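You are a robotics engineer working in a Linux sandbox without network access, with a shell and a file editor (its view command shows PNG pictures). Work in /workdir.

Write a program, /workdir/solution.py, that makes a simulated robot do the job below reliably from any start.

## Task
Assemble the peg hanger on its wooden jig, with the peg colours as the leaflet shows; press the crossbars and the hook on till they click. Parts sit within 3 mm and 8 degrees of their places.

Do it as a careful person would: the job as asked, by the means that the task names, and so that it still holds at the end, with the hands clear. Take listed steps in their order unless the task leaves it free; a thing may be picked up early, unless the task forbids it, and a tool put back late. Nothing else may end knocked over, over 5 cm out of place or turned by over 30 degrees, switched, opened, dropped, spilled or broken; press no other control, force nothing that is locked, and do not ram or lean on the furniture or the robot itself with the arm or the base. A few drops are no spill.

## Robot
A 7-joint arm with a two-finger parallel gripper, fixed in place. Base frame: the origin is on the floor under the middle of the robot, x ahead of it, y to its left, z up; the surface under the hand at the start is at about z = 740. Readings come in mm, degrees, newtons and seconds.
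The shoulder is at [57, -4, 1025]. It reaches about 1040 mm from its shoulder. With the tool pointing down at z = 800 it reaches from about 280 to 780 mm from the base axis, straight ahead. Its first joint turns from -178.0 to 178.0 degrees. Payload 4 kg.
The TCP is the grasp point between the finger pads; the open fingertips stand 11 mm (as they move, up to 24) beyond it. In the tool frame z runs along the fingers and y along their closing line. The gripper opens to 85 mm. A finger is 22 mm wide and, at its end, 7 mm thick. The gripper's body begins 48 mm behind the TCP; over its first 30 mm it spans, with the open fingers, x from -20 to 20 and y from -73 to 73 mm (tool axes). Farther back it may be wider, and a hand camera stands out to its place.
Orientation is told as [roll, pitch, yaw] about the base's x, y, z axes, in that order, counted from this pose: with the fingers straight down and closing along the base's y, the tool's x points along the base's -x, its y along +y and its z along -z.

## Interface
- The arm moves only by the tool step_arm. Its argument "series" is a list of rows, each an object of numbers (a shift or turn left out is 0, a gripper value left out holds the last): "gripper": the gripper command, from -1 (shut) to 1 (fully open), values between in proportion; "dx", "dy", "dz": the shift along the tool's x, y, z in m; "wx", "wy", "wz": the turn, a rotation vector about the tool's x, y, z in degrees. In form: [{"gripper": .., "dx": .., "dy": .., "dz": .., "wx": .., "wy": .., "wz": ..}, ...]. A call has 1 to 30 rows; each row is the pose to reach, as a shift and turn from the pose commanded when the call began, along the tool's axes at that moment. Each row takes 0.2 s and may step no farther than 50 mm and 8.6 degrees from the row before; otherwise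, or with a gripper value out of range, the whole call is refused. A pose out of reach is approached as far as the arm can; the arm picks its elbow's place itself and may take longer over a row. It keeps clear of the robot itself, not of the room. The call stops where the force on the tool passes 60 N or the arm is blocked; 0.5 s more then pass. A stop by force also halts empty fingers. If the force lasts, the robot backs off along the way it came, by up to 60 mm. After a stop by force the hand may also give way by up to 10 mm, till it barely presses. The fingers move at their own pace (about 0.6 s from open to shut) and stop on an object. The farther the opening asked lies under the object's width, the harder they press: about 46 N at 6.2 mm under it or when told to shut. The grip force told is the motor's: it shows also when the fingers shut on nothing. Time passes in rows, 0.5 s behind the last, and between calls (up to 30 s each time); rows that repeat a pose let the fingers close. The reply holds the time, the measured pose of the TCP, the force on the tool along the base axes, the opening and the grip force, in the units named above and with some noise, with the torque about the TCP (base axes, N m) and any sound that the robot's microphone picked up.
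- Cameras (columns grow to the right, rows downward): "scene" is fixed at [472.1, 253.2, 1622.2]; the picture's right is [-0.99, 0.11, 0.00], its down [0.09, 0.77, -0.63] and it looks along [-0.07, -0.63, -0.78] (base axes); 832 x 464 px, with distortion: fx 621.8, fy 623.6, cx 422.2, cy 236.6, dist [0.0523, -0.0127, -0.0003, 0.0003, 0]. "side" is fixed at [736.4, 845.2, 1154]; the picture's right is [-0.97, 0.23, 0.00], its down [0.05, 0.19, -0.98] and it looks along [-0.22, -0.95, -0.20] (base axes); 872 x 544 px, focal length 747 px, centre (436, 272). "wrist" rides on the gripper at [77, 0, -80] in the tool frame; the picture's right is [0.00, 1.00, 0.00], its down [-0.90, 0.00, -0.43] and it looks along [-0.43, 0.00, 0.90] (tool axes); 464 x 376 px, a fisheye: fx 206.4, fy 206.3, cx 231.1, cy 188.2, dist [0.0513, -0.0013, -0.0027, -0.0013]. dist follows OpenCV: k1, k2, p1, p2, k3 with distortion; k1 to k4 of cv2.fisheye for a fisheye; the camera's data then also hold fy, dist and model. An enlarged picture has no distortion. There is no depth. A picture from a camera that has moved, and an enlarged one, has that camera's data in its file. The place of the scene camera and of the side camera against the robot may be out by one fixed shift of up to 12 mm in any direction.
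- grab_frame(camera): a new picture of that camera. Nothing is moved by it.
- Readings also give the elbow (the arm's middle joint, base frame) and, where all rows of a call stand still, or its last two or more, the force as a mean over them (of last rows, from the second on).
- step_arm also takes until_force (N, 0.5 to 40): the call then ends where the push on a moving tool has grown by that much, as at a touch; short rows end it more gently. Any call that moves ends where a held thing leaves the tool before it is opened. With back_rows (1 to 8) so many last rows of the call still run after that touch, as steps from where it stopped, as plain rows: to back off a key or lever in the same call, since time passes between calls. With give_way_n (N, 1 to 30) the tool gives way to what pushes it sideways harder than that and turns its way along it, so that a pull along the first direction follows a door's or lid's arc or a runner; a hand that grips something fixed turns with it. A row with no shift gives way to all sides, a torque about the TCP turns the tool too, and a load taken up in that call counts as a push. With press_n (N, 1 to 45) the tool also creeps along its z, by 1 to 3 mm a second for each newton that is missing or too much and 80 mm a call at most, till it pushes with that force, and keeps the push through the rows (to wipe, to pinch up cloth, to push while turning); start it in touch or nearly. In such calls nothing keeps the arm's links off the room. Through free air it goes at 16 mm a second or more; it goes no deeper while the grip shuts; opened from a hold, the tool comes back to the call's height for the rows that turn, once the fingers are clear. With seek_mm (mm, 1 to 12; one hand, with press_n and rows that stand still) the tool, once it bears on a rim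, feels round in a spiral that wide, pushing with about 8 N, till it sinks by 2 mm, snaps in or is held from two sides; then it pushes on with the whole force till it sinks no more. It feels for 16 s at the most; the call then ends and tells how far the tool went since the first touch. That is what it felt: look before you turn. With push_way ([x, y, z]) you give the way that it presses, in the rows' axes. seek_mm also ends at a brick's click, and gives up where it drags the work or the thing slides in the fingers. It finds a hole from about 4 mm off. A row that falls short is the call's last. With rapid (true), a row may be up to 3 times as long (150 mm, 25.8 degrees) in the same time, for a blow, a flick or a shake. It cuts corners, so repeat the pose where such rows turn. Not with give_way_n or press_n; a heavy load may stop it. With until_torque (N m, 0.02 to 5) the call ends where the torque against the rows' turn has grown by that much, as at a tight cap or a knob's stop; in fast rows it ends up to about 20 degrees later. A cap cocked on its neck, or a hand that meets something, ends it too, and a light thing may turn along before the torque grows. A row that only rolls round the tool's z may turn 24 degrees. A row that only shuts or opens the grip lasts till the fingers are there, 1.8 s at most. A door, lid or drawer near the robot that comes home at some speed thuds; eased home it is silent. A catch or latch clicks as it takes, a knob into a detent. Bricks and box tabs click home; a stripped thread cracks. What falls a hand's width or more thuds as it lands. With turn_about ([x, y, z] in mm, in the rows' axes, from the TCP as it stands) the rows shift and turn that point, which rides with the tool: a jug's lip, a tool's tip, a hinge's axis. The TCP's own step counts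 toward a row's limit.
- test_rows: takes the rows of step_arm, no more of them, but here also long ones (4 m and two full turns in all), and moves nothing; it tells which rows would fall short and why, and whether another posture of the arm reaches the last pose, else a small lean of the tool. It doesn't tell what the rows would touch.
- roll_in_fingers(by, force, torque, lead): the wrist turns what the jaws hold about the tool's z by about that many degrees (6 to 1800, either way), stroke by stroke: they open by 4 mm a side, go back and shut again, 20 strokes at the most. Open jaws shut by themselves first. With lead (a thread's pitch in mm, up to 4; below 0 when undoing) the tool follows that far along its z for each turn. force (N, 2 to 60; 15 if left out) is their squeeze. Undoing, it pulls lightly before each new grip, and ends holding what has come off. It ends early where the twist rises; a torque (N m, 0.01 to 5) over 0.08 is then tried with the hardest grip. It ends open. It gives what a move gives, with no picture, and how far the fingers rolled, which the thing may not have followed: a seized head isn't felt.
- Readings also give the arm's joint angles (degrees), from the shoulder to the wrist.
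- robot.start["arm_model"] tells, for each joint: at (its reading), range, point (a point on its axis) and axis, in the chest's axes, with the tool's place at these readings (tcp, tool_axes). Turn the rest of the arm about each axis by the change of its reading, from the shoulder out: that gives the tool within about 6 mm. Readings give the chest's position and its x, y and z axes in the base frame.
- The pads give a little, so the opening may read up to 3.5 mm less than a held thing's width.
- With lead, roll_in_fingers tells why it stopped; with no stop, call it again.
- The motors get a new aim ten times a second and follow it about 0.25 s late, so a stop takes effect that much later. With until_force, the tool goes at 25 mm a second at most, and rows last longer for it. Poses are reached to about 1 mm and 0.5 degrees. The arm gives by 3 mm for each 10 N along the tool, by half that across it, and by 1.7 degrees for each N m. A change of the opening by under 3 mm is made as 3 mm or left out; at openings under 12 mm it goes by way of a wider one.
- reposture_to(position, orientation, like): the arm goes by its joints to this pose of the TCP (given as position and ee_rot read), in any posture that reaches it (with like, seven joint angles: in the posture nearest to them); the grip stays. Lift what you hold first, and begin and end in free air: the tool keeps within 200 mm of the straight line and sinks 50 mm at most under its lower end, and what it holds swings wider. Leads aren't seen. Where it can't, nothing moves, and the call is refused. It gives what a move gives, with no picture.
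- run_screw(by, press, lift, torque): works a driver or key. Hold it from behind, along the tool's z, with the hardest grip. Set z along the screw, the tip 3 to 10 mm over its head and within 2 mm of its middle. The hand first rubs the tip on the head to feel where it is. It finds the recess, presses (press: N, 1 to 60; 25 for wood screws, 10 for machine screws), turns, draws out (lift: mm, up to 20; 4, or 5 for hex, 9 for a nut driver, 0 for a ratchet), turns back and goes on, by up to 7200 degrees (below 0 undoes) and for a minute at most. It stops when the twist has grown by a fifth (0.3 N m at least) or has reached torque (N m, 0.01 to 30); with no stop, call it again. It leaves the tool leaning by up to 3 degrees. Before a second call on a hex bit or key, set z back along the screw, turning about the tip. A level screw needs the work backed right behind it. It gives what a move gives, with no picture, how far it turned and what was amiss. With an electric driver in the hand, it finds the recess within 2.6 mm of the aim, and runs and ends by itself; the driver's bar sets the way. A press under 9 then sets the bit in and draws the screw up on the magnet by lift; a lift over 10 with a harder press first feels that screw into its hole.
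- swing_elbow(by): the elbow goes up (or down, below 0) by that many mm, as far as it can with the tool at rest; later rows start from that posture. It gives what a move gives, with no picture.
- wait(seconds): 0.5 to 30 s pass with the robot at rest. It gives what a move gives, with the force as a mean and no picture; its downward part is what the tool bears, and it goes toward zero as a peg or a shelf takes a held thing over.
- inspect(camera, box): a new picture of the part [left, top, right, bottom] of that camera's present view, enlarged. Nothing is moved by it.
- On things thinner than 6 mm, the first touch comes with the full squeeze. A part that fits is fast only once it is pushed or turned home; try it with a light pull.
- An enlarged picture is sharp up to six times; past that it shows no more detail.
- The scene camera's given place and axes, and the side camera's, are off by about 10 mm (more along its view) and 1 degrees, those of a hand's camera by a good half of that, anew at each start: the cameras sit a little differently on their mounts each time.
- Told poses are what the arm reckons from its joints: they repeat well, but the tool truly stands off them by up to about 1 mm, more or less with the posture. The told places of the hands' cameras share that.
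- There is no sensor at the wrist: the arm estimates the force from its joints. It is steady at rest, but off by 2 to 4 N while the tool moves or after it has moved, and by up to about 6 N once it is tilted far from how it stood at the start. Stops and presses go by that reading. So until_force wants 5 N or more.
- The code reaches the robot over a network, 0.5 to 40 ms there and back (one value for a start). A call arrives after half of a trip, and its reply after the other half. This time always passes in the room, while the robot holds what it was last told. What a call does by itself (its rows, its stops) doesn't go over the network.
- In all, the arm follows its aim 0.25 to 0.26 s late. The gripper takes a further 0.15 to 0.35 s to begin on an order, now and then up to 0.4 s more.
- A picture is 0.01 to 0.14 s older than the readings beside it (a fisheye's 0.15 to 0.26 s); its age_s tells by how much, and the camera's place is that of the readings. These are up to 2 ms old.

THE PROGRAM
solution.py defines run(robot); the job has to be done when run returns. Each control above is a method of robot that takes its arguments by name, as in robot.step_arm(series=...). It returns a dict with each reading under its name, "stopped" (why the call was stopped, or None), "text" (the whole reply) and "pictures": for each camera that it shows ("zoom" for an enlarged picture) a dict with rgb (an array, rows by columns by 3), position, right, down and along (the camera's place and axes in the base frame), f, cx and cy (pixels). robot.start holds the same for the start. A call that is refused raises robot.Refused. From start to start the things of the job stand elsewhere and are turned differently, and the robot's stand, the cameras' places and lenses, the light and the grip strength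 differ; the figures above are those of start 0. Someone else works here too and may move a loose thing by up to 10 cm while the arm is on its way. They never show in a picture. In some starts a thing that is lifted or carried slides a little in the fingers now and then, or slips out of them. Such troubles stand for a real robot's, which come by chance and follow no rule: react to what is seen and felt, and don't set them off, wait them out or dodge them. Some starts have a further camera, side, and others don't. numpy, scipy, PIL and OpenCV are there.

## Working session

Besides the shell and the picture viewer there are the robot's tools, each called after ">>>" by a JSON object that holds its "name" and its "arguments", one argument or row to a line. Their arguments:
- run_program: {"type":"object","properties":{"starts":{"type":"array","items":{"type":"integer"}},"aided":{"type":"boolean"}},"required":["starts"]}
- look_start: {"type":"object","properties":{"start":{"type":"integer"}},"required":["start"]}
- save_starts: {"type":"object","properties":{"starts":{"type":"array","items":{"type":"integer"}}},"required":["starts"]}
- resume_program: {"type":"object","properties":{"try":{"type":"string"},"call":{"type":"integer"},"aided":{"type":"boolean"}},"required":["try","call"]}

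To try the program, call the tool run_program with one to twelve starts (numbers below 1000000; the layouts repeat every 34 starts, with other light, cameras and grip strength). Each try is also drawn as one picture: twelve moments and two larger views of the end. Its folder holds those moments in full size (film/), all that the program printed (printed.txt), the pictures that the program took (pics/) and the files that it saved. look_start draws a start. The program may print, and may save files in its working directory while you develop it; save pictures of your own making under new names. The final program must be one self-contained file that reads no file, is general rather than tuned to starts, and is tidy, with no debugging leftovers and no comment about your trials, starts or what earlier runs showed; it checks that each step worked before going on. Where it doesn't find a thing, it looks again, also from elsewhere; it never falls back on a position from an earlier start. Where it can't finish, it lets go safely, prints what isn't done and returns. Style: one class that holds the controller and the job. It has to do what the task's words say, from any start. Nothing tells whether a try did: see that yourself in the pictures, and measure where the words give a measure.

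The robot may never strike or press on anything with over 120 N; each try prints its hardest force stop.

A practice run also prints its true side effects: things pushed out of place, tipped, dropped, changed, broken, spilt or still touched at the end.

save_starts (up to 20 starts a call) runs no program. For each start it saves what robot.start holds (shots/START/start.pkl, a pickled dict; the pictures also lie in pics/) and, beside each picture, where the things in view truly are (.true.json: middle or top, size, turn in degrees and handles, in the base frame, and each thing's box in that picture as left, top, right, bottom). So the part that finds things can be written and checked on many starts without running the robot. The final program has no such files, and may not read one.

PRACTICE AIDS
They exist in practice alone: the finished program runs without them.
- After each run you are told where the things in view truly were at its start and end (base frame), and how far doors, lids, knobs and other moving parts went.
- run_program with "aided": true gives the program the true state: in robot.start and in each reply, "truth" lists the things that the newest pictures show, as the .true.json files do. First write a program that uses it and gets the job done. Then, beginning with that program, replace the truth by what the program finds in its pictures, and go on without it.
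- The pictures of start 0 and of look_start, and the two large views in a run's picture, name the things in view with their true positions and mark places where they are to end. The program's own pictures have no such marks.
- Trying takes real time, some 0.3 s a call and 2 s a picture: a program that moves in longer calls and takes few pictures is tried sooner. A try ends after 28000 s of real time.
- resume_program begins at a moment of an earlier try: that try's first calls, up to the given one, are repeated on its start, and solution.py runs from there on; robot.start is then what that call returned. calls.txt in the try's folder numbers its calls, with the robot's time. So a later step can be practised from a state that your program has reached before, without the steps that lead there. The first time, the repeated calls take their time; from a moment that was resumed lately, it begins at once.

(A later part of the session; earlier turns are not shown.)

View /workdir/runs/076_start422/film.png

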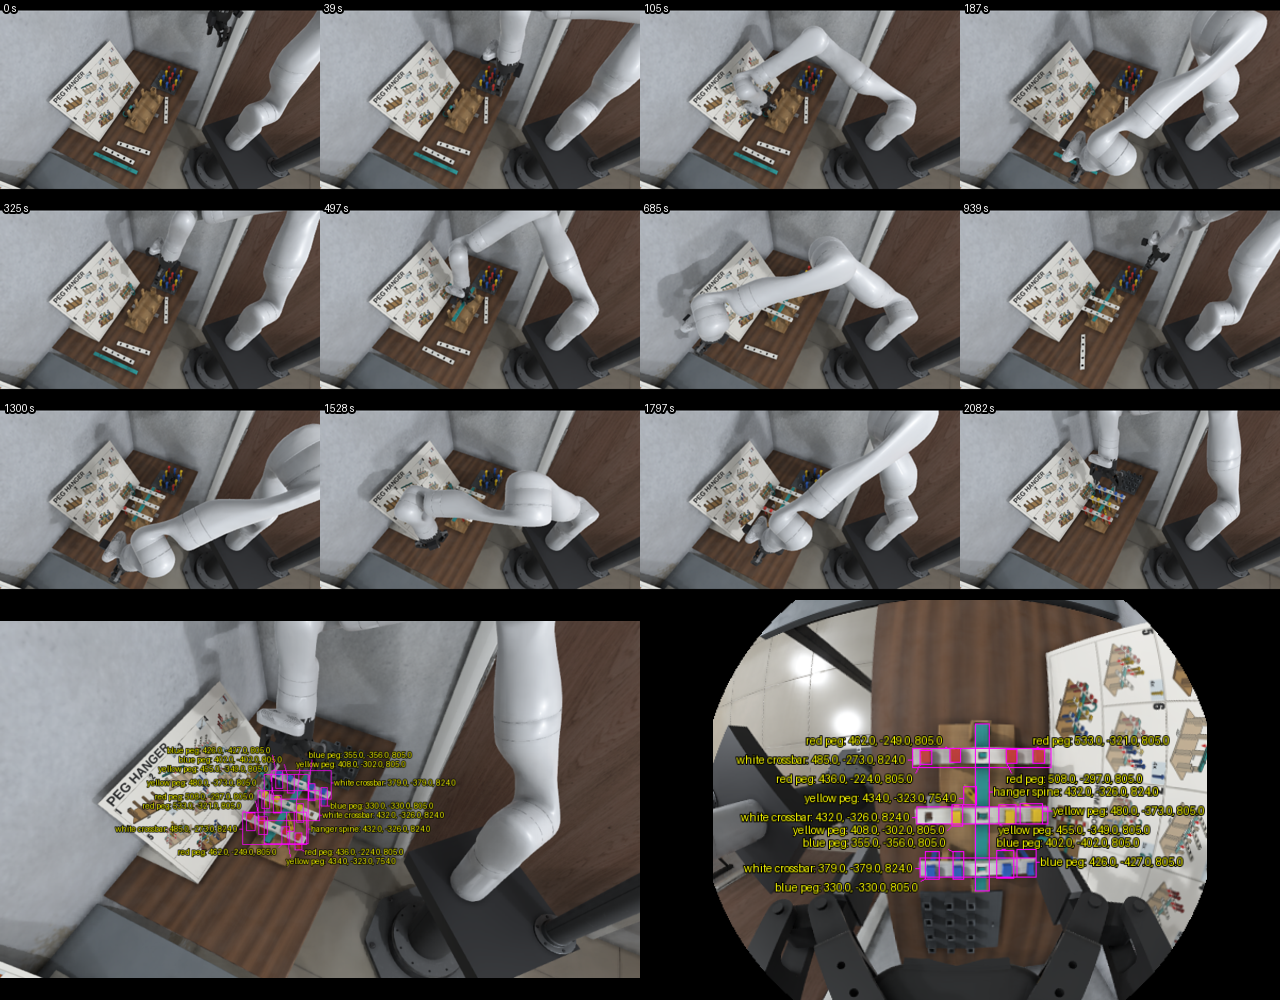

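```bash
cd /workdir; ls; wc -l src/*.py; cat src/a_models.py src/b_move.py
```

```text
dev
pics
runs
shots
solution.py
src
start0
v
  495 src/a_models.py
  190 src/b_move.py
  237 src/c_see.py
  240 src/d_survey.py
  165 src/e_plan.py
  586 src/f_handle.py
    4 src/z_end.py
 1917 total
"""Assembles the peg hanger on its wooden jig.

The hand camera is calibrated on the jig, and every part is measured by fitting its outline to
the pictures: where it lies, how it sits in the fingers and where it has ended up.
Lengths are in mm, angles in degrees, poses are 4 x 4 matrices.
"""
import itertools
import re
from types import SimpleNamespace

import cv2
import numpy as np
from numpy.linalg import inv, norm
from scipy.ndimage import distance_transform_edt, gaussian_filter1d
from scipy.spatial.transform import Rotation

X, Y, Z = np.eye(3)


# ---------------------------------------------------------------------------------- geometry

def pose(at=(0, 0, 0), turn=(0, 0, 0)):
    """The pose with this origin and this rotation vector."""
    m = np.eye(4)
    m[:3, :3] = cv2.Rodrigues(np.radians(np.asarray(turn, float)))[0]
    m[:3, 3] = at
    return m


def frame(at, y, z):
    """The pose with this origin and z axis, and with its y axis as near to y as can be."""
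    z = unit(z)
    x = unit(np.cross(y, z))
    m = pose(at)
    m[:3, :3] = np.column_stack([x, np.cross(z, x), z])
    return m


def unit(v):
    return np.asarray(v, float) / (norm(v) + 1e-12)


def apply(m, points):
    return np.asarray(points, float) @ m[:3, :3].T + m[:3, 3]


def turn_of(m):
    return Rotation.from_matrix(m[:3, :3]).as_rotvec(degrees=True)


def nudged(m, step, pivot):
    """m shifted by step[:3] and turned by step[3:6] about the pivot."""
    return pose(pivot + step[:3], step[3:6]) @ pose(-pivot) @ m


def raised(m, height):
    return pose(Z * height) @ m


def backed(tool, distance):
    return tool @ pose(-Z * distance)


def upright(tool):
    return spun(tool[:3, 3], unit(np.cross(tool[:3, 2], -Z)) * slant(tool[:3, 2], -Z)) @ tool


def distance(a, b):
    return norm(a[:3, 3] - b[:3, 3])


def angle(a, b, about):
    return np.degrees(np.arctan2(np.cross(a, b) @ about, a @ b))


def slant(direction, reference=Z):
    return np.degrees(np.arccos(np.clip(direction @ reference, -1, 1)))


CORNERS = np.array(list(itertools.product((-1, 1), repeat=3)), float)


def block(x, y, z, bevel=0.0):
    """A box between these limits; a single number stands for plus and minus that much."""
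    limits = np.array([(-v, v) if np.isscalar(v) else sorted(v) for v in (x, y, z)], float)
    half, place = np.diff(limits)[:, 0] / 2, pose(limits.mean(1))
    points = np.vstack([CORNERS * (half - bevel * (1 - axis)) for axis in (X, Y, Z)])
    return SimpleNamespace(place=place, half=half, points=apply(place, np.unique(points, axis=0)))


def rod(start, end, radius, bevel=0.0):
    """A cylinder between two points of the xz plane."""
    start, end = np.array(start, float), np.array(end, float)
    place, reach = frame((start + end) / 2, Y, end - start), norm(end - start) / 2
    rings = {(radius, reach - bevel), (radius - bevel, reach)}
    points = [(r * np.cos(a), r * np.sin(a), side * h) for r, h in rings for side in (-1, 1)
              for a in np.radians(np.arange(0, 360, 15))]
    return SimpleNamespace(place=place, half=np.array([radius, radius, reach]),
                           points=apply(place, points))


def boxes(solids, m=np.eye(4), grow=0.0):
    """The solids' bounding boxes at pose m, a row each: middle, half sizes and the three axes."""
    rows = []
    for solid in solids:
        place = m @ solid.place
        rows.append(np.vstack([place[:3, 3], solid.half + grow, place[:3, :3].T]))
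    return np.array(rows).reshape(-1, 5, 3)


NO_BOXES = boxes([])


def moved(m, rows):
    return np.concatenate([apply(m, rows[:, :1]), rows[:, 1:2], rows[:, 2:] @ m[:3, :3].T], 1)


def corners(rows):
    return rows[:, :1] + (CORNERS * rows[:, 1:2]) @ rows[:, 2:]


def lowest(rows):
    return corners(rows)[..., 2].min()


def gap(first, second, most=25.0):
    """A lower bound of the distance between two sets of boxes; negative where they overlap."""
    spans = [np.einsum("ni,nij->nj", rows[:, 1], abs(rows[:, 2:])) for rows in (first, second)]
    apart = abs(first[:, None, 0] - second[None, :, 0]) - spans[0][:, None] - spans[1][None]
    i, j = np.nonzero(apart.max(2) < most)
    if not len(i):
        return most
    a, b = first[i], second[j]
    crossed = np.cross(a[:, 2:, None], b[:, None, 2:]).reshape(-1, 9, 3)
    axes = np.concatenate([a[:, 2:], b[:, 2:], crossed], 1)
    length = norm(axes, axis=2)
    room = abs(np.einsum("nkj,nj->nk", axes, a[:, 0] - b[:, 0]))
    for rows in (a, b):
        room -= np.einsum("nki,ni->nk", abs(axes @ rows[:, 2:].transpose(0, 2, 1)), rows[:, 1])
    room = np.where(length > 1e-3, room / np.maximum(length, 1e-3), -np.inf)
    return min(most, room.max(1).min())


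def free_share(eye, points, rows):
    """For each point, the share of the way from the eye to it that lies before the first box."""
    shares = np.ones(len(points))
    for middle, half, axes in zip(rows[:, 0], rows[:, 1], rows[:, 2:]):
        start, way = (axes @ (eye - middle))[:, None], axes @ (points - eye).T + 1e-9
        a, b = (-half[:, None] - start) / way, (half[:, None] - start) / way
        enter, leave = np.minimum(a, b).max(0), np.maximum(a, b).min(0)
        shares = np.where((enter < leave) & (enter > 0), np.minimum(shares, enter), shares)
    return shares


def grown(rows, margin):
    return rows + np.outer([0, 1, 0, 0, 0], np.full(3, margin))


def space(low, high, step=(2.5, 2.5, 4)):
    """A block of space, cut into cells."""
    return SimpleNamespace(origin=pose(low), step=np.array(step, float),
                           size=[int(n) + 1 for n in np.subtract(high, low) / step])


def plan_view(rows, area):
    """A map of the area, 1 where the boxes cover it and 0 elsewhere."""
    covered = np.zeros(area.size[1::-1], np.uint8)
    for box in corners(rows):
        cells = np.rint(apply(inv(area.origin), box)[:, :2] / area.step[:2]).astype(np.int32)
        cv2.fillConvexPoly(covered, cv2.convexHull(cells), 1)
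    return covered


def shoved(points, walls, starts, ends, radius):
    """Foresees how a flat thing slides among walls when a round tip is led along each stroke.

    Places are cells of the map of the walls, written as complex numbers, and the thing is a set
    of points. Gives its shift and its turn for each stroke, both zero where it would jam.
    """
    middle, inertia = points.mean(), points.var()
    down, right = distance_transform_edt(walls, return_indices=True)[1] - np.indices(walls.shape)
    shifts, turns, jammed = 0 * starts, 0 * starts.real, False
    for share in np.repeat(np.linspace(0, 1, 50), 3):
        arms = np.exp(1j * turns)[:, None] * (points - middle)
        spots = middle + shifts[:, None] + arms
        away = spots - (starts + share * (ends - starts))[:, None] + 1e-6
        pushes = looked_up(right + 1j * down, spots) + away * np.maximum(radius / abs(away) - 1, 0)
        hardest = np.arange(len(starts)), abs(pushes).argmax(1)
        push = pushes[hardest] + 1e-9
        moment = (arms[hardest].conj() * push).imag
        give = 1 / (1 + (moment / abs(push)) ** 2 / inertia)
        shifts, turns = shifts + give * push, turns + give * moment / inertia
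        jammed |= abs(push) > 2.3
    return shifts * ~jammed, np.degrees(turns) * ~jammed


def looked_up(image, places):
    cells = np.rint([places.imag, places.real]).astype(int)
    return image[tuple(np.clip(cells, 0, len(image) - 1))]


# ---------------------------------------------------------------------------------- the robot

TOOL_DOWN = np.diag([-1.0, 1, -1, 1])
MOUNT = frame((77, 0, -80), (-0.9029, 0, -0.4299), (-0.4299, 0, 0.9029))
HOME = pose((0, 190, 330), Z * 90) @ TOOL_DOWN
LOOKOUT = pose((400, 0, 330), Z * 180) @ TOOL_DOWN @ pose(turn=Y * 25)
UPPER_ARM, FOREARM, HAND_LENGTH = 421.0, 314.5, 309.5
PAD_WIDTH = 22.0
TABLE_HEIGHT = 740.0
HOVER, REACH_IN, RELEASE = 70.0, 110.0, 8.0
TRIES, SETBACKS, STROKES = 10, 30, 3000
TILTS = (0, 4, -4, 10, -10, 20, -20, 32, -32, 42, -42, 48, -48, 54, -54, 60, -60)
LEANS = (0, -8, 8, -16, 16, -26, 26, -40, 40, -58, 58, -74, 74)
SQUARE = [(0, 0)]
TWISTED = [(skew, lean) for skew in (0, -15, 15, -30, 30) for lean in (0, -4, 4, -10, 10, -18, 18)]


def tip_reach(opening):
    """How far the fingertips stand beyond the TCP."""
    return np.sqrt(57.15 ** 2 - (opening / 2 - 5.5) ** 2) - 33.1


def finger_boxes(opening):
    tip, face = tip_reach(opening), opening / 2
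    solids = [block(20, max(68, min(face + 46, 73)), (-82, -48))]
    for side in (-1, 1):
        for width, inner, outer, near, far in ((11, 0, 7.5, 0, 38), (8, 7.5, 14.5, 6, 40),
                                               (19.5, 0.5, 31, 38, 58), (19.5, 0.5, 46, 52, 72)):
            limits = side * (face + inner), side * min(face + outer, 73)
            solids.append(block(width, limits, (tip - far, tip - near)))
    return boxes(solids)


HAND_BOXES = boxes([block(22, 46, (-105, -80)), block(41, 41, (-250, -102)),
                    block(58, 58, (-360, -250)), block((-58, -30), 18, (-124, -80)),
                    block((50, 107), 21, (-124, -79)), block((39, 90), 48, (-169, -139))])


# ---------------------------------------------------------------------------------- the things

def shape(name, colour, solids, on=(), off=(), rests=(), variants=(), sites=(), **traits):
    """What is known of a kind of thing.

    on and off are points that do and don't show its colour, rests the ways that it comes to lie,
    variants the poses that look alike from afar, and sites the places where it can be gripped.
    rims are points on the edges of its holes, each paired with a point inside the hole.
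    entry and drop are the heights over its seat at which it enters and is let go. Fingertips
    that are straddle apart can press on it at the height of its shoulder.
    """
    points = np.vstack([solid.points for solid in solids])
    kind = SimpleNamespace(name=name, colour=colour, solids=solids, points=points,
                           boxes=boxes(solids), middle=(points.min(0) + points.max(0)) / 2,
                           on=np.array(on, float), off=np.array(off, float), sites=sites,
                           rests=[pose(turn=turn) for turn in rests or [(0, 0, 0)]],
                           variants=[np.eye(4), *variants], likes=[np.eye(4), pose(turn=Z * 180)],
                           rims=np.zeros((0, 2, 3)), top_edges_only=False, clicks=False,
                           small=False, drop=0.0, push=0.0, riders=())
    vars(kind).update(traits)
    return kind


def site(at, across, width, depth, cost=0.0, spare=10.0, most_tilt=90):
    """A grip about a point: the closing line, and how far the pads reach down past the point."""
    return SimpleNamespace(at=np.array(at, float), across=unit(across), width=width, depth=depth,
                           cost=cost, opening=width + spare, most_tilt=most_tilt)


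def gripping(kind, m, grip):
    """The tool pose for a grip on a thing at m.

    A grip is a site taken from above, on a long part square to its length, and either way round.
    The hand may be tilted about the closing line and, in a tight place, be askew or lean sideways.
    """
    site, tilt = grip.site, np.radians(max(abs(grip.tilt), 0.01))
    sign = -1 if grip.tilt < 0 else 1
    down = -Z if kind.small else m[2, 0] * m[:3, 0] - Z
    tool = frame(apply(m, site.at), m[:3, :3] @ site.across * grip.side, down)
    rise = max(0, (site.opening / 2 + 7.5) * np.sin(np.radians(abs(grip.lean))) - 0.5)
    tool = tool @ pose(-Z * rise, Z * grip.skew) @ pose(turn=X * grip.lean)
    chord = min(site.depth / (np.sin(tilt) * np.cos(tilt)), PAD_WIDTH / np.cos(tilt))
    corner = (-sign * (chord / 2 - site.depth * np.tan(tilt)), 0, site.depth)
    return (tool @ pose(corner, Y * grip.tilt)
            @ pose((sign * PAD_WIDTH / 2, 0, -tip_reach(site.width))))


def held_by(tool, m, site):
    """The pose in the tool's frame that a thing at m takes when the pads shut on the site."""
    m = inv(tool) @ m
    at, across = apply(m, site.at), m[:3, :3] @ site.across
    across *= np.sign(across[1])
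    return pose(-Y * at[1]) @ spun(at, unit(np.cross(across, Y)) * slant(across, Y)) @ m


def rested(kind, m, floor):
    """The pose nearest to m in which the thing lies on a floor of that height."""
    up = min((m[:3, :3] @ rest[2, :3] for rest in kind.rests), key=slant)
    m = spun(apply(m, kind.middle), unit(np.cross(up, Z)) * slant(up)) @ m
    return raised(m, floor - apply(m, kind.points)[:, 2].min())


def spun(about, turn):
    return pose(about, turn) @ pose(-np.array(about, float))


def grid(xs, ys, zs):
    return list(itertools.product(xs, ys, zs))


BAR_PLACES = (75, 0, -75)
PEG_PLACES = (-68, -33, 33, 68)
CRADLE_FLOOR, SPINE_HEIGHT, BAR_HEIGHT, PEG_SHANK = 70.0, 10.0, 8.0, 57.0
BAR_REACH, POST = 85.0, 50.0
PAST_UPRIGHT = spun(X * -BAR_REACH, Y * -66) @ spun(Z * BAR_HEIGHT / 2, Y * 180)

JIG = shape(
    "jig", "wood",
    [block(125.8, 60, (8, 8.1))]
    + [block((x - 7.9, x + 7.9), (y - 4.9, y + 4.9), (8, 80), 0.5)
       for x in BAR_PLACES for y in (-50.5, 50.5)]
    + [block((side * 98.6, side * 119.2), 12.4, (8, 77.8)) for side in (-1, 1)],
    on=grid(range(-115, 116, 46), (-52, 0, 52), [8]),
    off=grid(range(-115, 116, 46), (-72, 72), [8]) + grid((-140, 140), (-45, 0, 45), [8]))
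JIG_BOXES = np.vstack([JIG.boxes[1:7], boxes(
    [block(126, 60, (0, 8)), block(11.5, 83, (0, 4.5))]
    + [block((side * 98.5, side * 119.3), 12.5, (8, CRADLE_FLOOR)) for side in (-1, 1)]
    + [block((side * 98.5, side * 119.3), (edge * 8.3, edge * 12.5), (8, 78))
       for side in (-1, 1) for edge in (-1, 1)])])

TABLE, HANGER = boxes([block(900, 900, (-50, 0))]), boxes([block(125, 90, (0, 100))])

SOCKETS = grid((-60, -20, 20, 60), (-40, 0, 40), [6])
RACK = shape(
    "rack", "pegs", [block((x - 8, x + 8), (y - 6, y + 6), (63, 72), 0.6) for x, y, _ in SOCKETS],
    on=[(x, y, 70) for x, y, _ in SOCKETS], off=grid((-40, 0, 40), (-20, 20), [70]))
RACK_BOXES = boxes([block(80, (-100, 60), (0, 6)), block(2.2, (-86.2, -81.8), (6, 18))]
                   + [block((x - 9, x + 9), (y - 8, y + 8), (6, 31)) for x, y, _ in SOCKETS])

LEAFLET = shape(
    "leaflet", "white", [block(210, (-0.1, 0), (0, 305))],
    on=grid(np.linspace(-205, 205, 15), [0], [4.6]),
    off=grid(range(-200, 201, 50), [7], [0.6]) + grid((-216, -221, 216, 221), [0], [4.6]),
    rests=[(30, 0, 0)], middle=np.zeros(3))
PANEL_MIDDLE, PANEL_SCALE = np.array([-101, 0, 45]), 0.41

SPINE = shape(
    "spine", "teal",
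    [block(115, 8, (0, SPINE_HEIGHT), 0.3), rod((0, 0, 17), (0, 0, 29), 2, 0.6)]
    + [block((x - 3, x + 3), 5, (9, 17.5), 0.6) for x in BAR_PLACES],
    on=grid(np.linspace(-110, 110, 12), [0], [8]),
    off=grid(range(-100, 101, 50), (-16, 16), [8]) + grid((-123, 123), (-3, 0, 3), [8]),
< truncated lines 369-398 >
...r=66.0,
        variants=[spun((0, 0, 33), Z * turn) for turn in (90, 45, -45)]
        + [spun((0, 0, 33), 180 * unit(axis)) for axis in (X, X + Y)],
        sites=[site(Z * 61.5, Y, 12, 14.5, 0, 9, 20), site(Z * 61.5, X, 16, 14.5, 10, 9, 20),
               site(Z * 61.5, Y, 12, 6.5, 22, 9), site(Z * 61.5, X, 16, 4.5, 24, 9),
               site(Z * 61.5, Y, 12, 2.5, 35, 9, 20), site(Z * 33, Z, 66, 3, 60, 10, 10)]
        + [site(Z * z, across, width, 3, 40, 12, 32) for z in (12, 26, 40)
           for across, width in ((Y, 8), (X, 10.4))])


RING, RING_RADIUS, WIRE_RADIUS = Z * 51.5, 18.0, 3.0


def ring_ray(degrees):
    return X * np.sin(np.radians(degrees)) + Z * np.cos(np.radians(degrees))


WIRE = [Z * 17, Z * 27] + [RING + RING_RADIUS * ring_ray(a) for a in np.linspace(-115, 110, 8)]
HOOK = shape(
    "hook", "teal",
    [rod((0, 0, 0), (0, 0, 18), 8, 0.3)]
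    + [rod(a, b, WIRE_RADIUS) for a, b in zip(WIRE, WIRE[1:])],
    on=[Z * 9, WIRE[5], Z * 3, Z * 15, (WIRE[1] + WIRE[2]) / 2] + WIRE[1:],
    off=[RING, RING + 8 * Z, RING - 8 * X, Z * -7, Z * 80, (13, 0, 29), (-14, 0, 23)],
    rests=[(0, 0, 0), (95, 0, 0), (-95, 0, 0)], likes=[np.eye(4)], entry=11.0, clicks=True,
    small=True, push=48.0,
    sites=[site(Z * 10, X, 16, 6), site(Z * 17, X, 16, 7, 2), site(Z * 24, Y, 6, 4.5, 0, 16)]
    + [site((0, y, 10), X, 16, 3, 25 + 12 * abs(y), 8, 10) for y in (0, -1.5, 1.5)]
    + [site(RING + 15.6 * ring_ray(a), ring_ray(a), 11, depth, 50 - 4 * depth, 8, 32)
       for a in range(-75, 76, 15) for depth in (2.6, 3.4, 4.2)]
    + [site(RING + aside * ring_ray(a - 90), ring_ray(a), 41, 4, 70, 11, 4)
       for a in (65, 80, 95, 110) for aside in (-9, -5, 0, 5, 9)])
PEGS = {colour: peg_shape(colour) for colour in ("red", "yellow", "blue")}
PARTS = {kind.name: (kind, count) for kind, count
         in [(CROSSBAR, 3), (SPINE, 1), (HOOK, 1)] + [(peg, 4) for peg in PEGS.values()]}


def hanger_shape(spine, riders):
    """The spine with the parts that ride on it; pegs slide up when it is set on the table."""
    kind = SimpleNamespace(**vars(SPINE))
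    kind.riders, kind.likes, kind.variants = riders, [np.eye(4)], [np.eye(4)]
    kind.rests, kind.sites = SPINE.rests[:1], [site((x, 0, 5), Y, 16, 3) for x in (-37.5, 37.5)]
    kind.on = np.array(grid((-108, 108, -95, 95, -52, 52, -38, 38, -24, 24), [0], [8]), float)
    kind.off = np.array(grid((-100, -38, 38, 100), (-16, 16), [8]) + grid((-123, 123), [0], [8]))
    for rider in riders:
        m = inv(spine.pose) @ rider.pose
        if rider.kind.drop:
            kind.boxes = np.vstack([kind.boxes, boxes([block(12, 10, (0, 66 - m[2, 3]))], m)])
        else:
            kind.boxes = np.vstack([kind.boxes, moved(m, rider.kind.boxes)])
            kind.points = np.vstack([kind.points, apply(m, rider.kind.points)])
    return kind


# How far a pose may be off, in shifts and turns, for a thing that lies flat and for any other.
RESTING, LOOSE, ROUGH = (4, 4, 0.05, 0.1, 0.1, 5), (3, 3, 2, 5, 5, 5), (10, 10, 8, 0.01, 0.01, 3)
SEATED, IN_JIG = (0.5, 0.5, 3, 1, 1, 3), (1.5, 1.5, 0.05, 0.1, 0.1, 0.6)
IN_FINGERS, SLID = (0.7, 0.5, 2, 0.5, 0.8, 0.7), (4, 0.5, 4, 2, 8, 2)
GAUGED, STANDING = (0.7, 0.5, 0.03, 0.3, 0.3, 0.7), (1, 1, 0.05, 1, 1, 3)


def new_thing(kind, m, spread):
    return SimpleNamespace(kind=kind, pose=m, spread=spread, seated=False)


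def new_step(kind, seat, on):
    return SimpleNamespace(kind=kind, seat=seat, on=on, thing=None, tries=0)


def cheapest_first(options):
    return sorted(options, key=lambda option: option.cost)


def middle_of(thing):
    return apply(thing.pose, thing.kind.middle)


def room_to_hanger(thing):
    return gap(moved(thing.pose, thing.kind.boxes), HANGER)


def white_balance(rgb):
    """The gains that take out colour cast and dimness, if the brightest thing in view is white."""
    pixels = rgb.reshape(-1, 3)
    pixels = pixels[pixels.max(1) < 250]
    level = pixels.min(1)
    white = np.median(pixels[level >= np.percentile(level, 92)], axis=0)
    tint, gain = white.mean() / white, 195 / white.mean()
    return np.float32(np.clip(tint, 0.8, 1.25) * np.clip(gain, 0.9, 2))


def colour_map(rgb, colour):
    """How much each pixel looks like that colour, from 0 to 1."""
    if colour == "pegs":
        return np.max([colour_map(rgb, name) for name in PEGS], axis=0)
    r, g, b = cv2.split(cv2.GaussianBlur(rgb, (0, 0), 0.7))
    top = np.maximum(np.maximum(r, g), b) + 12
    if colour in ("white", "grey"):
        low = np.minimum(np.minimum(r, g), b)
        level = low / max(np.percentile(low, 99), 150)
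        return np.clip((level - 0.35) / (0.45 if colour == "white" else 0.15), 0, 1)
    if colour == "wood":
        return np.clip((g - b - abs(r + b - 2 * g) / 2 - 8) / 20, 0, 1)
    lead, low, high = {
        "teal": (np.minimum(g, b) - r - abs(g - b), 0.12, 0.36),
        "red": (r - np.maximum(g, b) - 1.5 * abs(g - b), 0.08, 0.26),
        "yellow": (g - b - 1.3 * abs(r - g), 0.04, 0.18),
        "blue": (b - np.maximum(r, g), 0.08, 0.26),
        "brown": (r - b, 0.10, 0.22)}[colour]
    return np.clip((lead / top - low) / (high - low), 0, 1)


class Trouble(Exception):
    """A step did not go as planned."""



class Assembler:
    """The controller of the arm, and the job that it does.

    Poses are kept in the jig's frame: its origin is on the table under the middle of the jig,
    x runs to the left along the spine and y toward the robot.
    """

    def __init__(self, robot):
        self.robot, self.mount, self.balance = robot, MOUNT, np.ones(3, np.float32)
        self.origin = pose(Z * TABLE_HEIGHT)
        joints = robot.start["arm_model"]["point"]
        self.shoulder = np.add(robot.start["chest position"], (*joints[0][:2], joints[1][2]))
        self.fixtures, self.things, self.steps, self.failed_grips = {}, [], [], []
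        self.table = self.leaflet = self.rack = self.hanger = self.held = self.grip = None
        self.clicked = self.parked = False
        self.held_width, self.idle_push, self.kept_free = 0.0, 0.0, NO_BOXES
        self.random = np.random.default_rng(0)
        self.note(robot.start)
        self.aim = self.tool

    # ------------------------------------------------------------------------------ moving

    def note(self, reply):
        """Takes over the readings of a reply."""
        tool = pose(reply["position"])
        tool[:3, :3] = Rotation.from_euler("xyz", reply["ee_rot"], degrees=True).as_matrix()
        self.tool = inv(self.origin) @ tool @ TOOL_DOWN
        self.joints, self.opening = reply["joint angles"], reply["opening"]
        self.push = reply["wrist_force"][2]
        for sound in re.findall("snap|click|pop", str(reply.get("heard"))):
            self.clicked = sound != "pop"
        return reply["stopped"]

    def drive(self, poses, opening=None, **options):
        """Leads the tool through the poses; tells why it was stopped, if it was.

        Rows count from the pose last commanded, which is kept track of as the aim.
        """
        for first in range(0, len(poses), 24):
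            rows = []
            for m in poses[first:first + 24]:
                local = inv(self.aim) @ m
                values = [*local[:3, 3] / 1000, *turn_of(local)]
                rows.append(dict(zip(("dx", "dy", "dz", "wx", "wy", "wz"), map(float, values))))
                if opening is not None:
                    rows[-1]["gripper"] = float(np.clip(opening / 42.5 - 1, -1, 1))
            stopped, self.aim = self.note(self.robot.step_arm(series=rows, **options)), m
            if stopped or distance(self.tool, m) > 45:
                self.aim = self.tool
                return stopped or "out of reach"
        return None

    def move(self, poses, opening=None):
        """Moves through free air and learns from where the arm comes to rest.

        A large error is a lasting offset of the aim, a small one mostly the joints' friction.
        """
        stopped = self.drive(poses + poses[-1:] * 2, opening)
        if stopped:
            raise Trouble(f"the arm was stopped on its way ({stopped})")
        error = np.append(self.tool[:3, 3] - self.aim[:3, 3], turn_of(self.tool @ inv(self.aim)))
        gains = np.clip(abs(error) / (1.6, 1.6, 1.6, 1, 1, 1), 0.35, 1)
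        self.aim, self.idle_push = nudged(self.aim, gains * error, self.aim[:3, 3]), self.push

    def posture(self, tool):
        """The arm at a tool pose, elbow up: its bearing and span, and the wrist's three joints."""
        tool = self.origin @ tool
        line = tool[:3, 3] - tool[:3, 2] * HAND_LENGTH - self.shoulder
        span = norm(line)
        along = (UPPER_ARM ** 2 - FOREARM ** 2 + span ** 2) / (2 * span)
        up = unit(Z * span ** 2 - line * line[2]) * np.sqrt(max(UPPER_ARM ** 2 - along ** 2, 0))
        forearm = unit(line * (1 - along / span) - up)
        wrist_axis, elbow_axis = unit(np.cross(forearm, tool[:3, 2])), unit(np.cross(Z, line))
        x, y = forearm @ tool[:3, :2]
        return SimpleNamespace(bearing=np.degrees(np.arctan2(line[1], line[0])), span=span,
                               twist=slant(wrist_axis, elbow_axis),
                               bend=slant(forearm, tool[:3, 2]), roll=np.degrees(np.arctan2(y, x)))

    def reaches(self, tool):
        arm = self.posture(tool)
        return arm.span < 727 and arm.twist < 100 and 27 < arm.bend < 112 and abs(arm.roll) < 165

    def drawn_in(self, tool):
        """The tool pose, shifted toward the robot as far as the arm needs."""
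        inward = unit((apply(inv(self.origin), self.shoulder) - tool[:3, 3]) * (1, 1, 0))
        while self.posture(tool).span > 720 and norm((self.origin @ tool)[:2, 3]) > 350:
            tool = pose(inward * 10) @ tool
        return tool

    def line(self, start, end, stride=42.0):
        """Poses from start to end, turning the way round that the last joint allows."""
        leans = [unit(np.cross(-Z, m[:3, 2])) * slant(m[:3, 2], -Z) for m in (start, end)]
        yaws = [angle(Y, (pose(turn=-lean) @ m)[:3, 1], Z) for lean, m in zip(leans, (start, end))]
        arms = [self.posture(m) for m in (start, end)]
        turn = yaws[1] - yaws[0]
        allowed = arms[1].roll + arms[1].bearing - arms[0].roll - arms[0].bearing
        if norm(turn_of(inv(start) @ end)) < 10:
            allowed = 0
        turn += 360 * round((allowed - turn) / 360)
        count = max(distance(start, end) / stride,
                    (abs(turn) + norm(leans[1] - leans[0])) / min(7.0, stride / 3))
        return [pose(start[:3, 3] * (1 - t) + end[:3, 3] * t, leans[0] * (1 - t) + leans[1] * t)
                @ pose(turn=Z * (yaws[0] + turn * t)) @ TOOL_DOWN
                for t in np.linspace(0, 1, int(count) + 2)[1:]]

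    def obstacles(self, *but):
        things = [moved(thing.pose, thing.kind.boxes) for thing in self.things
                  if not any(thing is other for other in (self.held, *but))]
        return np.vstack([NO_BOXES, *self.fixtures.values(), *things])

    def body(self, opening):
        """The hand with what it holds, as boxes in the tool's frame."""
        held = moved(self.grip, self.held.kind.boxes) if self.held else NO_BOXES
        return np.vstack([HAND_BOXES, finger_boxes(opening), held])

    def travel(self, target, opening=None):
        """Takes the hand up, over everything and down to a pose in free air."""
        body, obstacles = self.body(max(self.opening, opening or 0)), self.obstacles()
        headroom = 15 + max([95] + [apply(thing.pose, thing.kind.points)[:, 2].max()
                                    for thing in self.things if thing is not self.held])

        def aloft(tool, shift=(0, 0, 0)):
            rise = max(0, headroom - lowest(moved(tool, body)))
            return self.drawn_in(pose(shift) @ raised(tool, rise))

        def path(stops, stride):
            return [m for a, b in zip([self.aim] + stops, stops) if not np.allclose(a, b)
                    for m in self.line(a, b, stride)]

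        def room(poses):
            return min([12] + [gap(moved(m, body), obstacles) for m in poses])

        def merit(stops):
            poses = path(stops, 18)
            return min(enough, room(poses)) - 4 * any(self.posture(m).bend < 25 for m in poses)

        if distance(self.aim, target) < 3 and norm(turn_of(inv(self.aim) @ target)) < 3:
            return self.move([target], opening)
        if gap(moved(target, self.body(opening or self.opening)), obstacles) < -2:
            raise Trouble("no room for the hand")
        if self.awkward() and distance(self.aim, HOME) > 10:
            self.move(path([aloft(self.aim), pose(HOME[:3, 3] - self.aim[:3, 3]) @ self.aim], 42))
            self.straighten(HOME)
        up, over = aloft(self.aim), aloft(target)
        routes = [[up, over, target]] + [
            [up, aloft(upright(up), shift), aloft(upright(over), shift), over, target]
            for shift in ((0, 0, 0), (0, 0, 40), (0, 70, 20), (0, 150, 50), (80, 150, 50))]
        enough = room([self.aim, target]) - 1
        route = max(routes, key=merit)
        if room(path(route, 18)) < min(enough, 1):
            raise Trouble("no free way for the hand")
        self.move(path(route, 42) + [target], opening)
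        if distance(self.tool, target) > 2:
            self.settle(target)

    def settle(self, target, tolerance=2.0):
        """Moves straight to a pose nearby, and again if the error is beyond the tolerance."""
        for _ in range(3):
            self.move(self.line(self.aim, target, 20))
            if distance(self.tool, target) + norm(turn_of(inv(self.tool) @ target)) < tolerance:
                return
        if distance(self.tool, target) > max(2.5, tolerance):
            raise Trouble("the arm does not reach its aim")

    def feel(self, *legs):
        """Moves slowly along legs, each a pose and a stride; tells whether something was met."""
        poses = [self.aim]
        for target, stride in legs:
            poses += self.line(poses[-1], target, stride)
        stopped = self.drive(poses[1:] + [target] * 2, until_force=8)
        return bool(stopped) or distance(self.tool, target) > 2.2

    def set_fingers(self, opening):
        self.drive([self.aim] * 3, opening)

    def awkward(self):
        """Whether the elbow has swung far aside or the wrist has flipped over."""
        return (abs(self.joints[2]) > 60 or min(self.joints[1], self.joints[5]) < 0
                or abs(self.joints[6] - self.posture(self.tool).roll) > 70)

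    def straighten(self, target):
        """Goes to a pose in free air by the joints, into the plain posture."""
        arm, goal = self.posture(target), self.origin @ target @ TOOL_DOWN
        self.note(self.robot.reposture_to(
            position=goal[:3, 3].tolist(),
            orientation=Rotation.from_matrix(goal[:3, :3]).as_euler("xyz", degrees=True).tolist(),
            like=[float(v) for v in (arm.bearing, 25, 0, 70, 0, arm.bend, arm.roll)]))
        self.aim = self.tool
```

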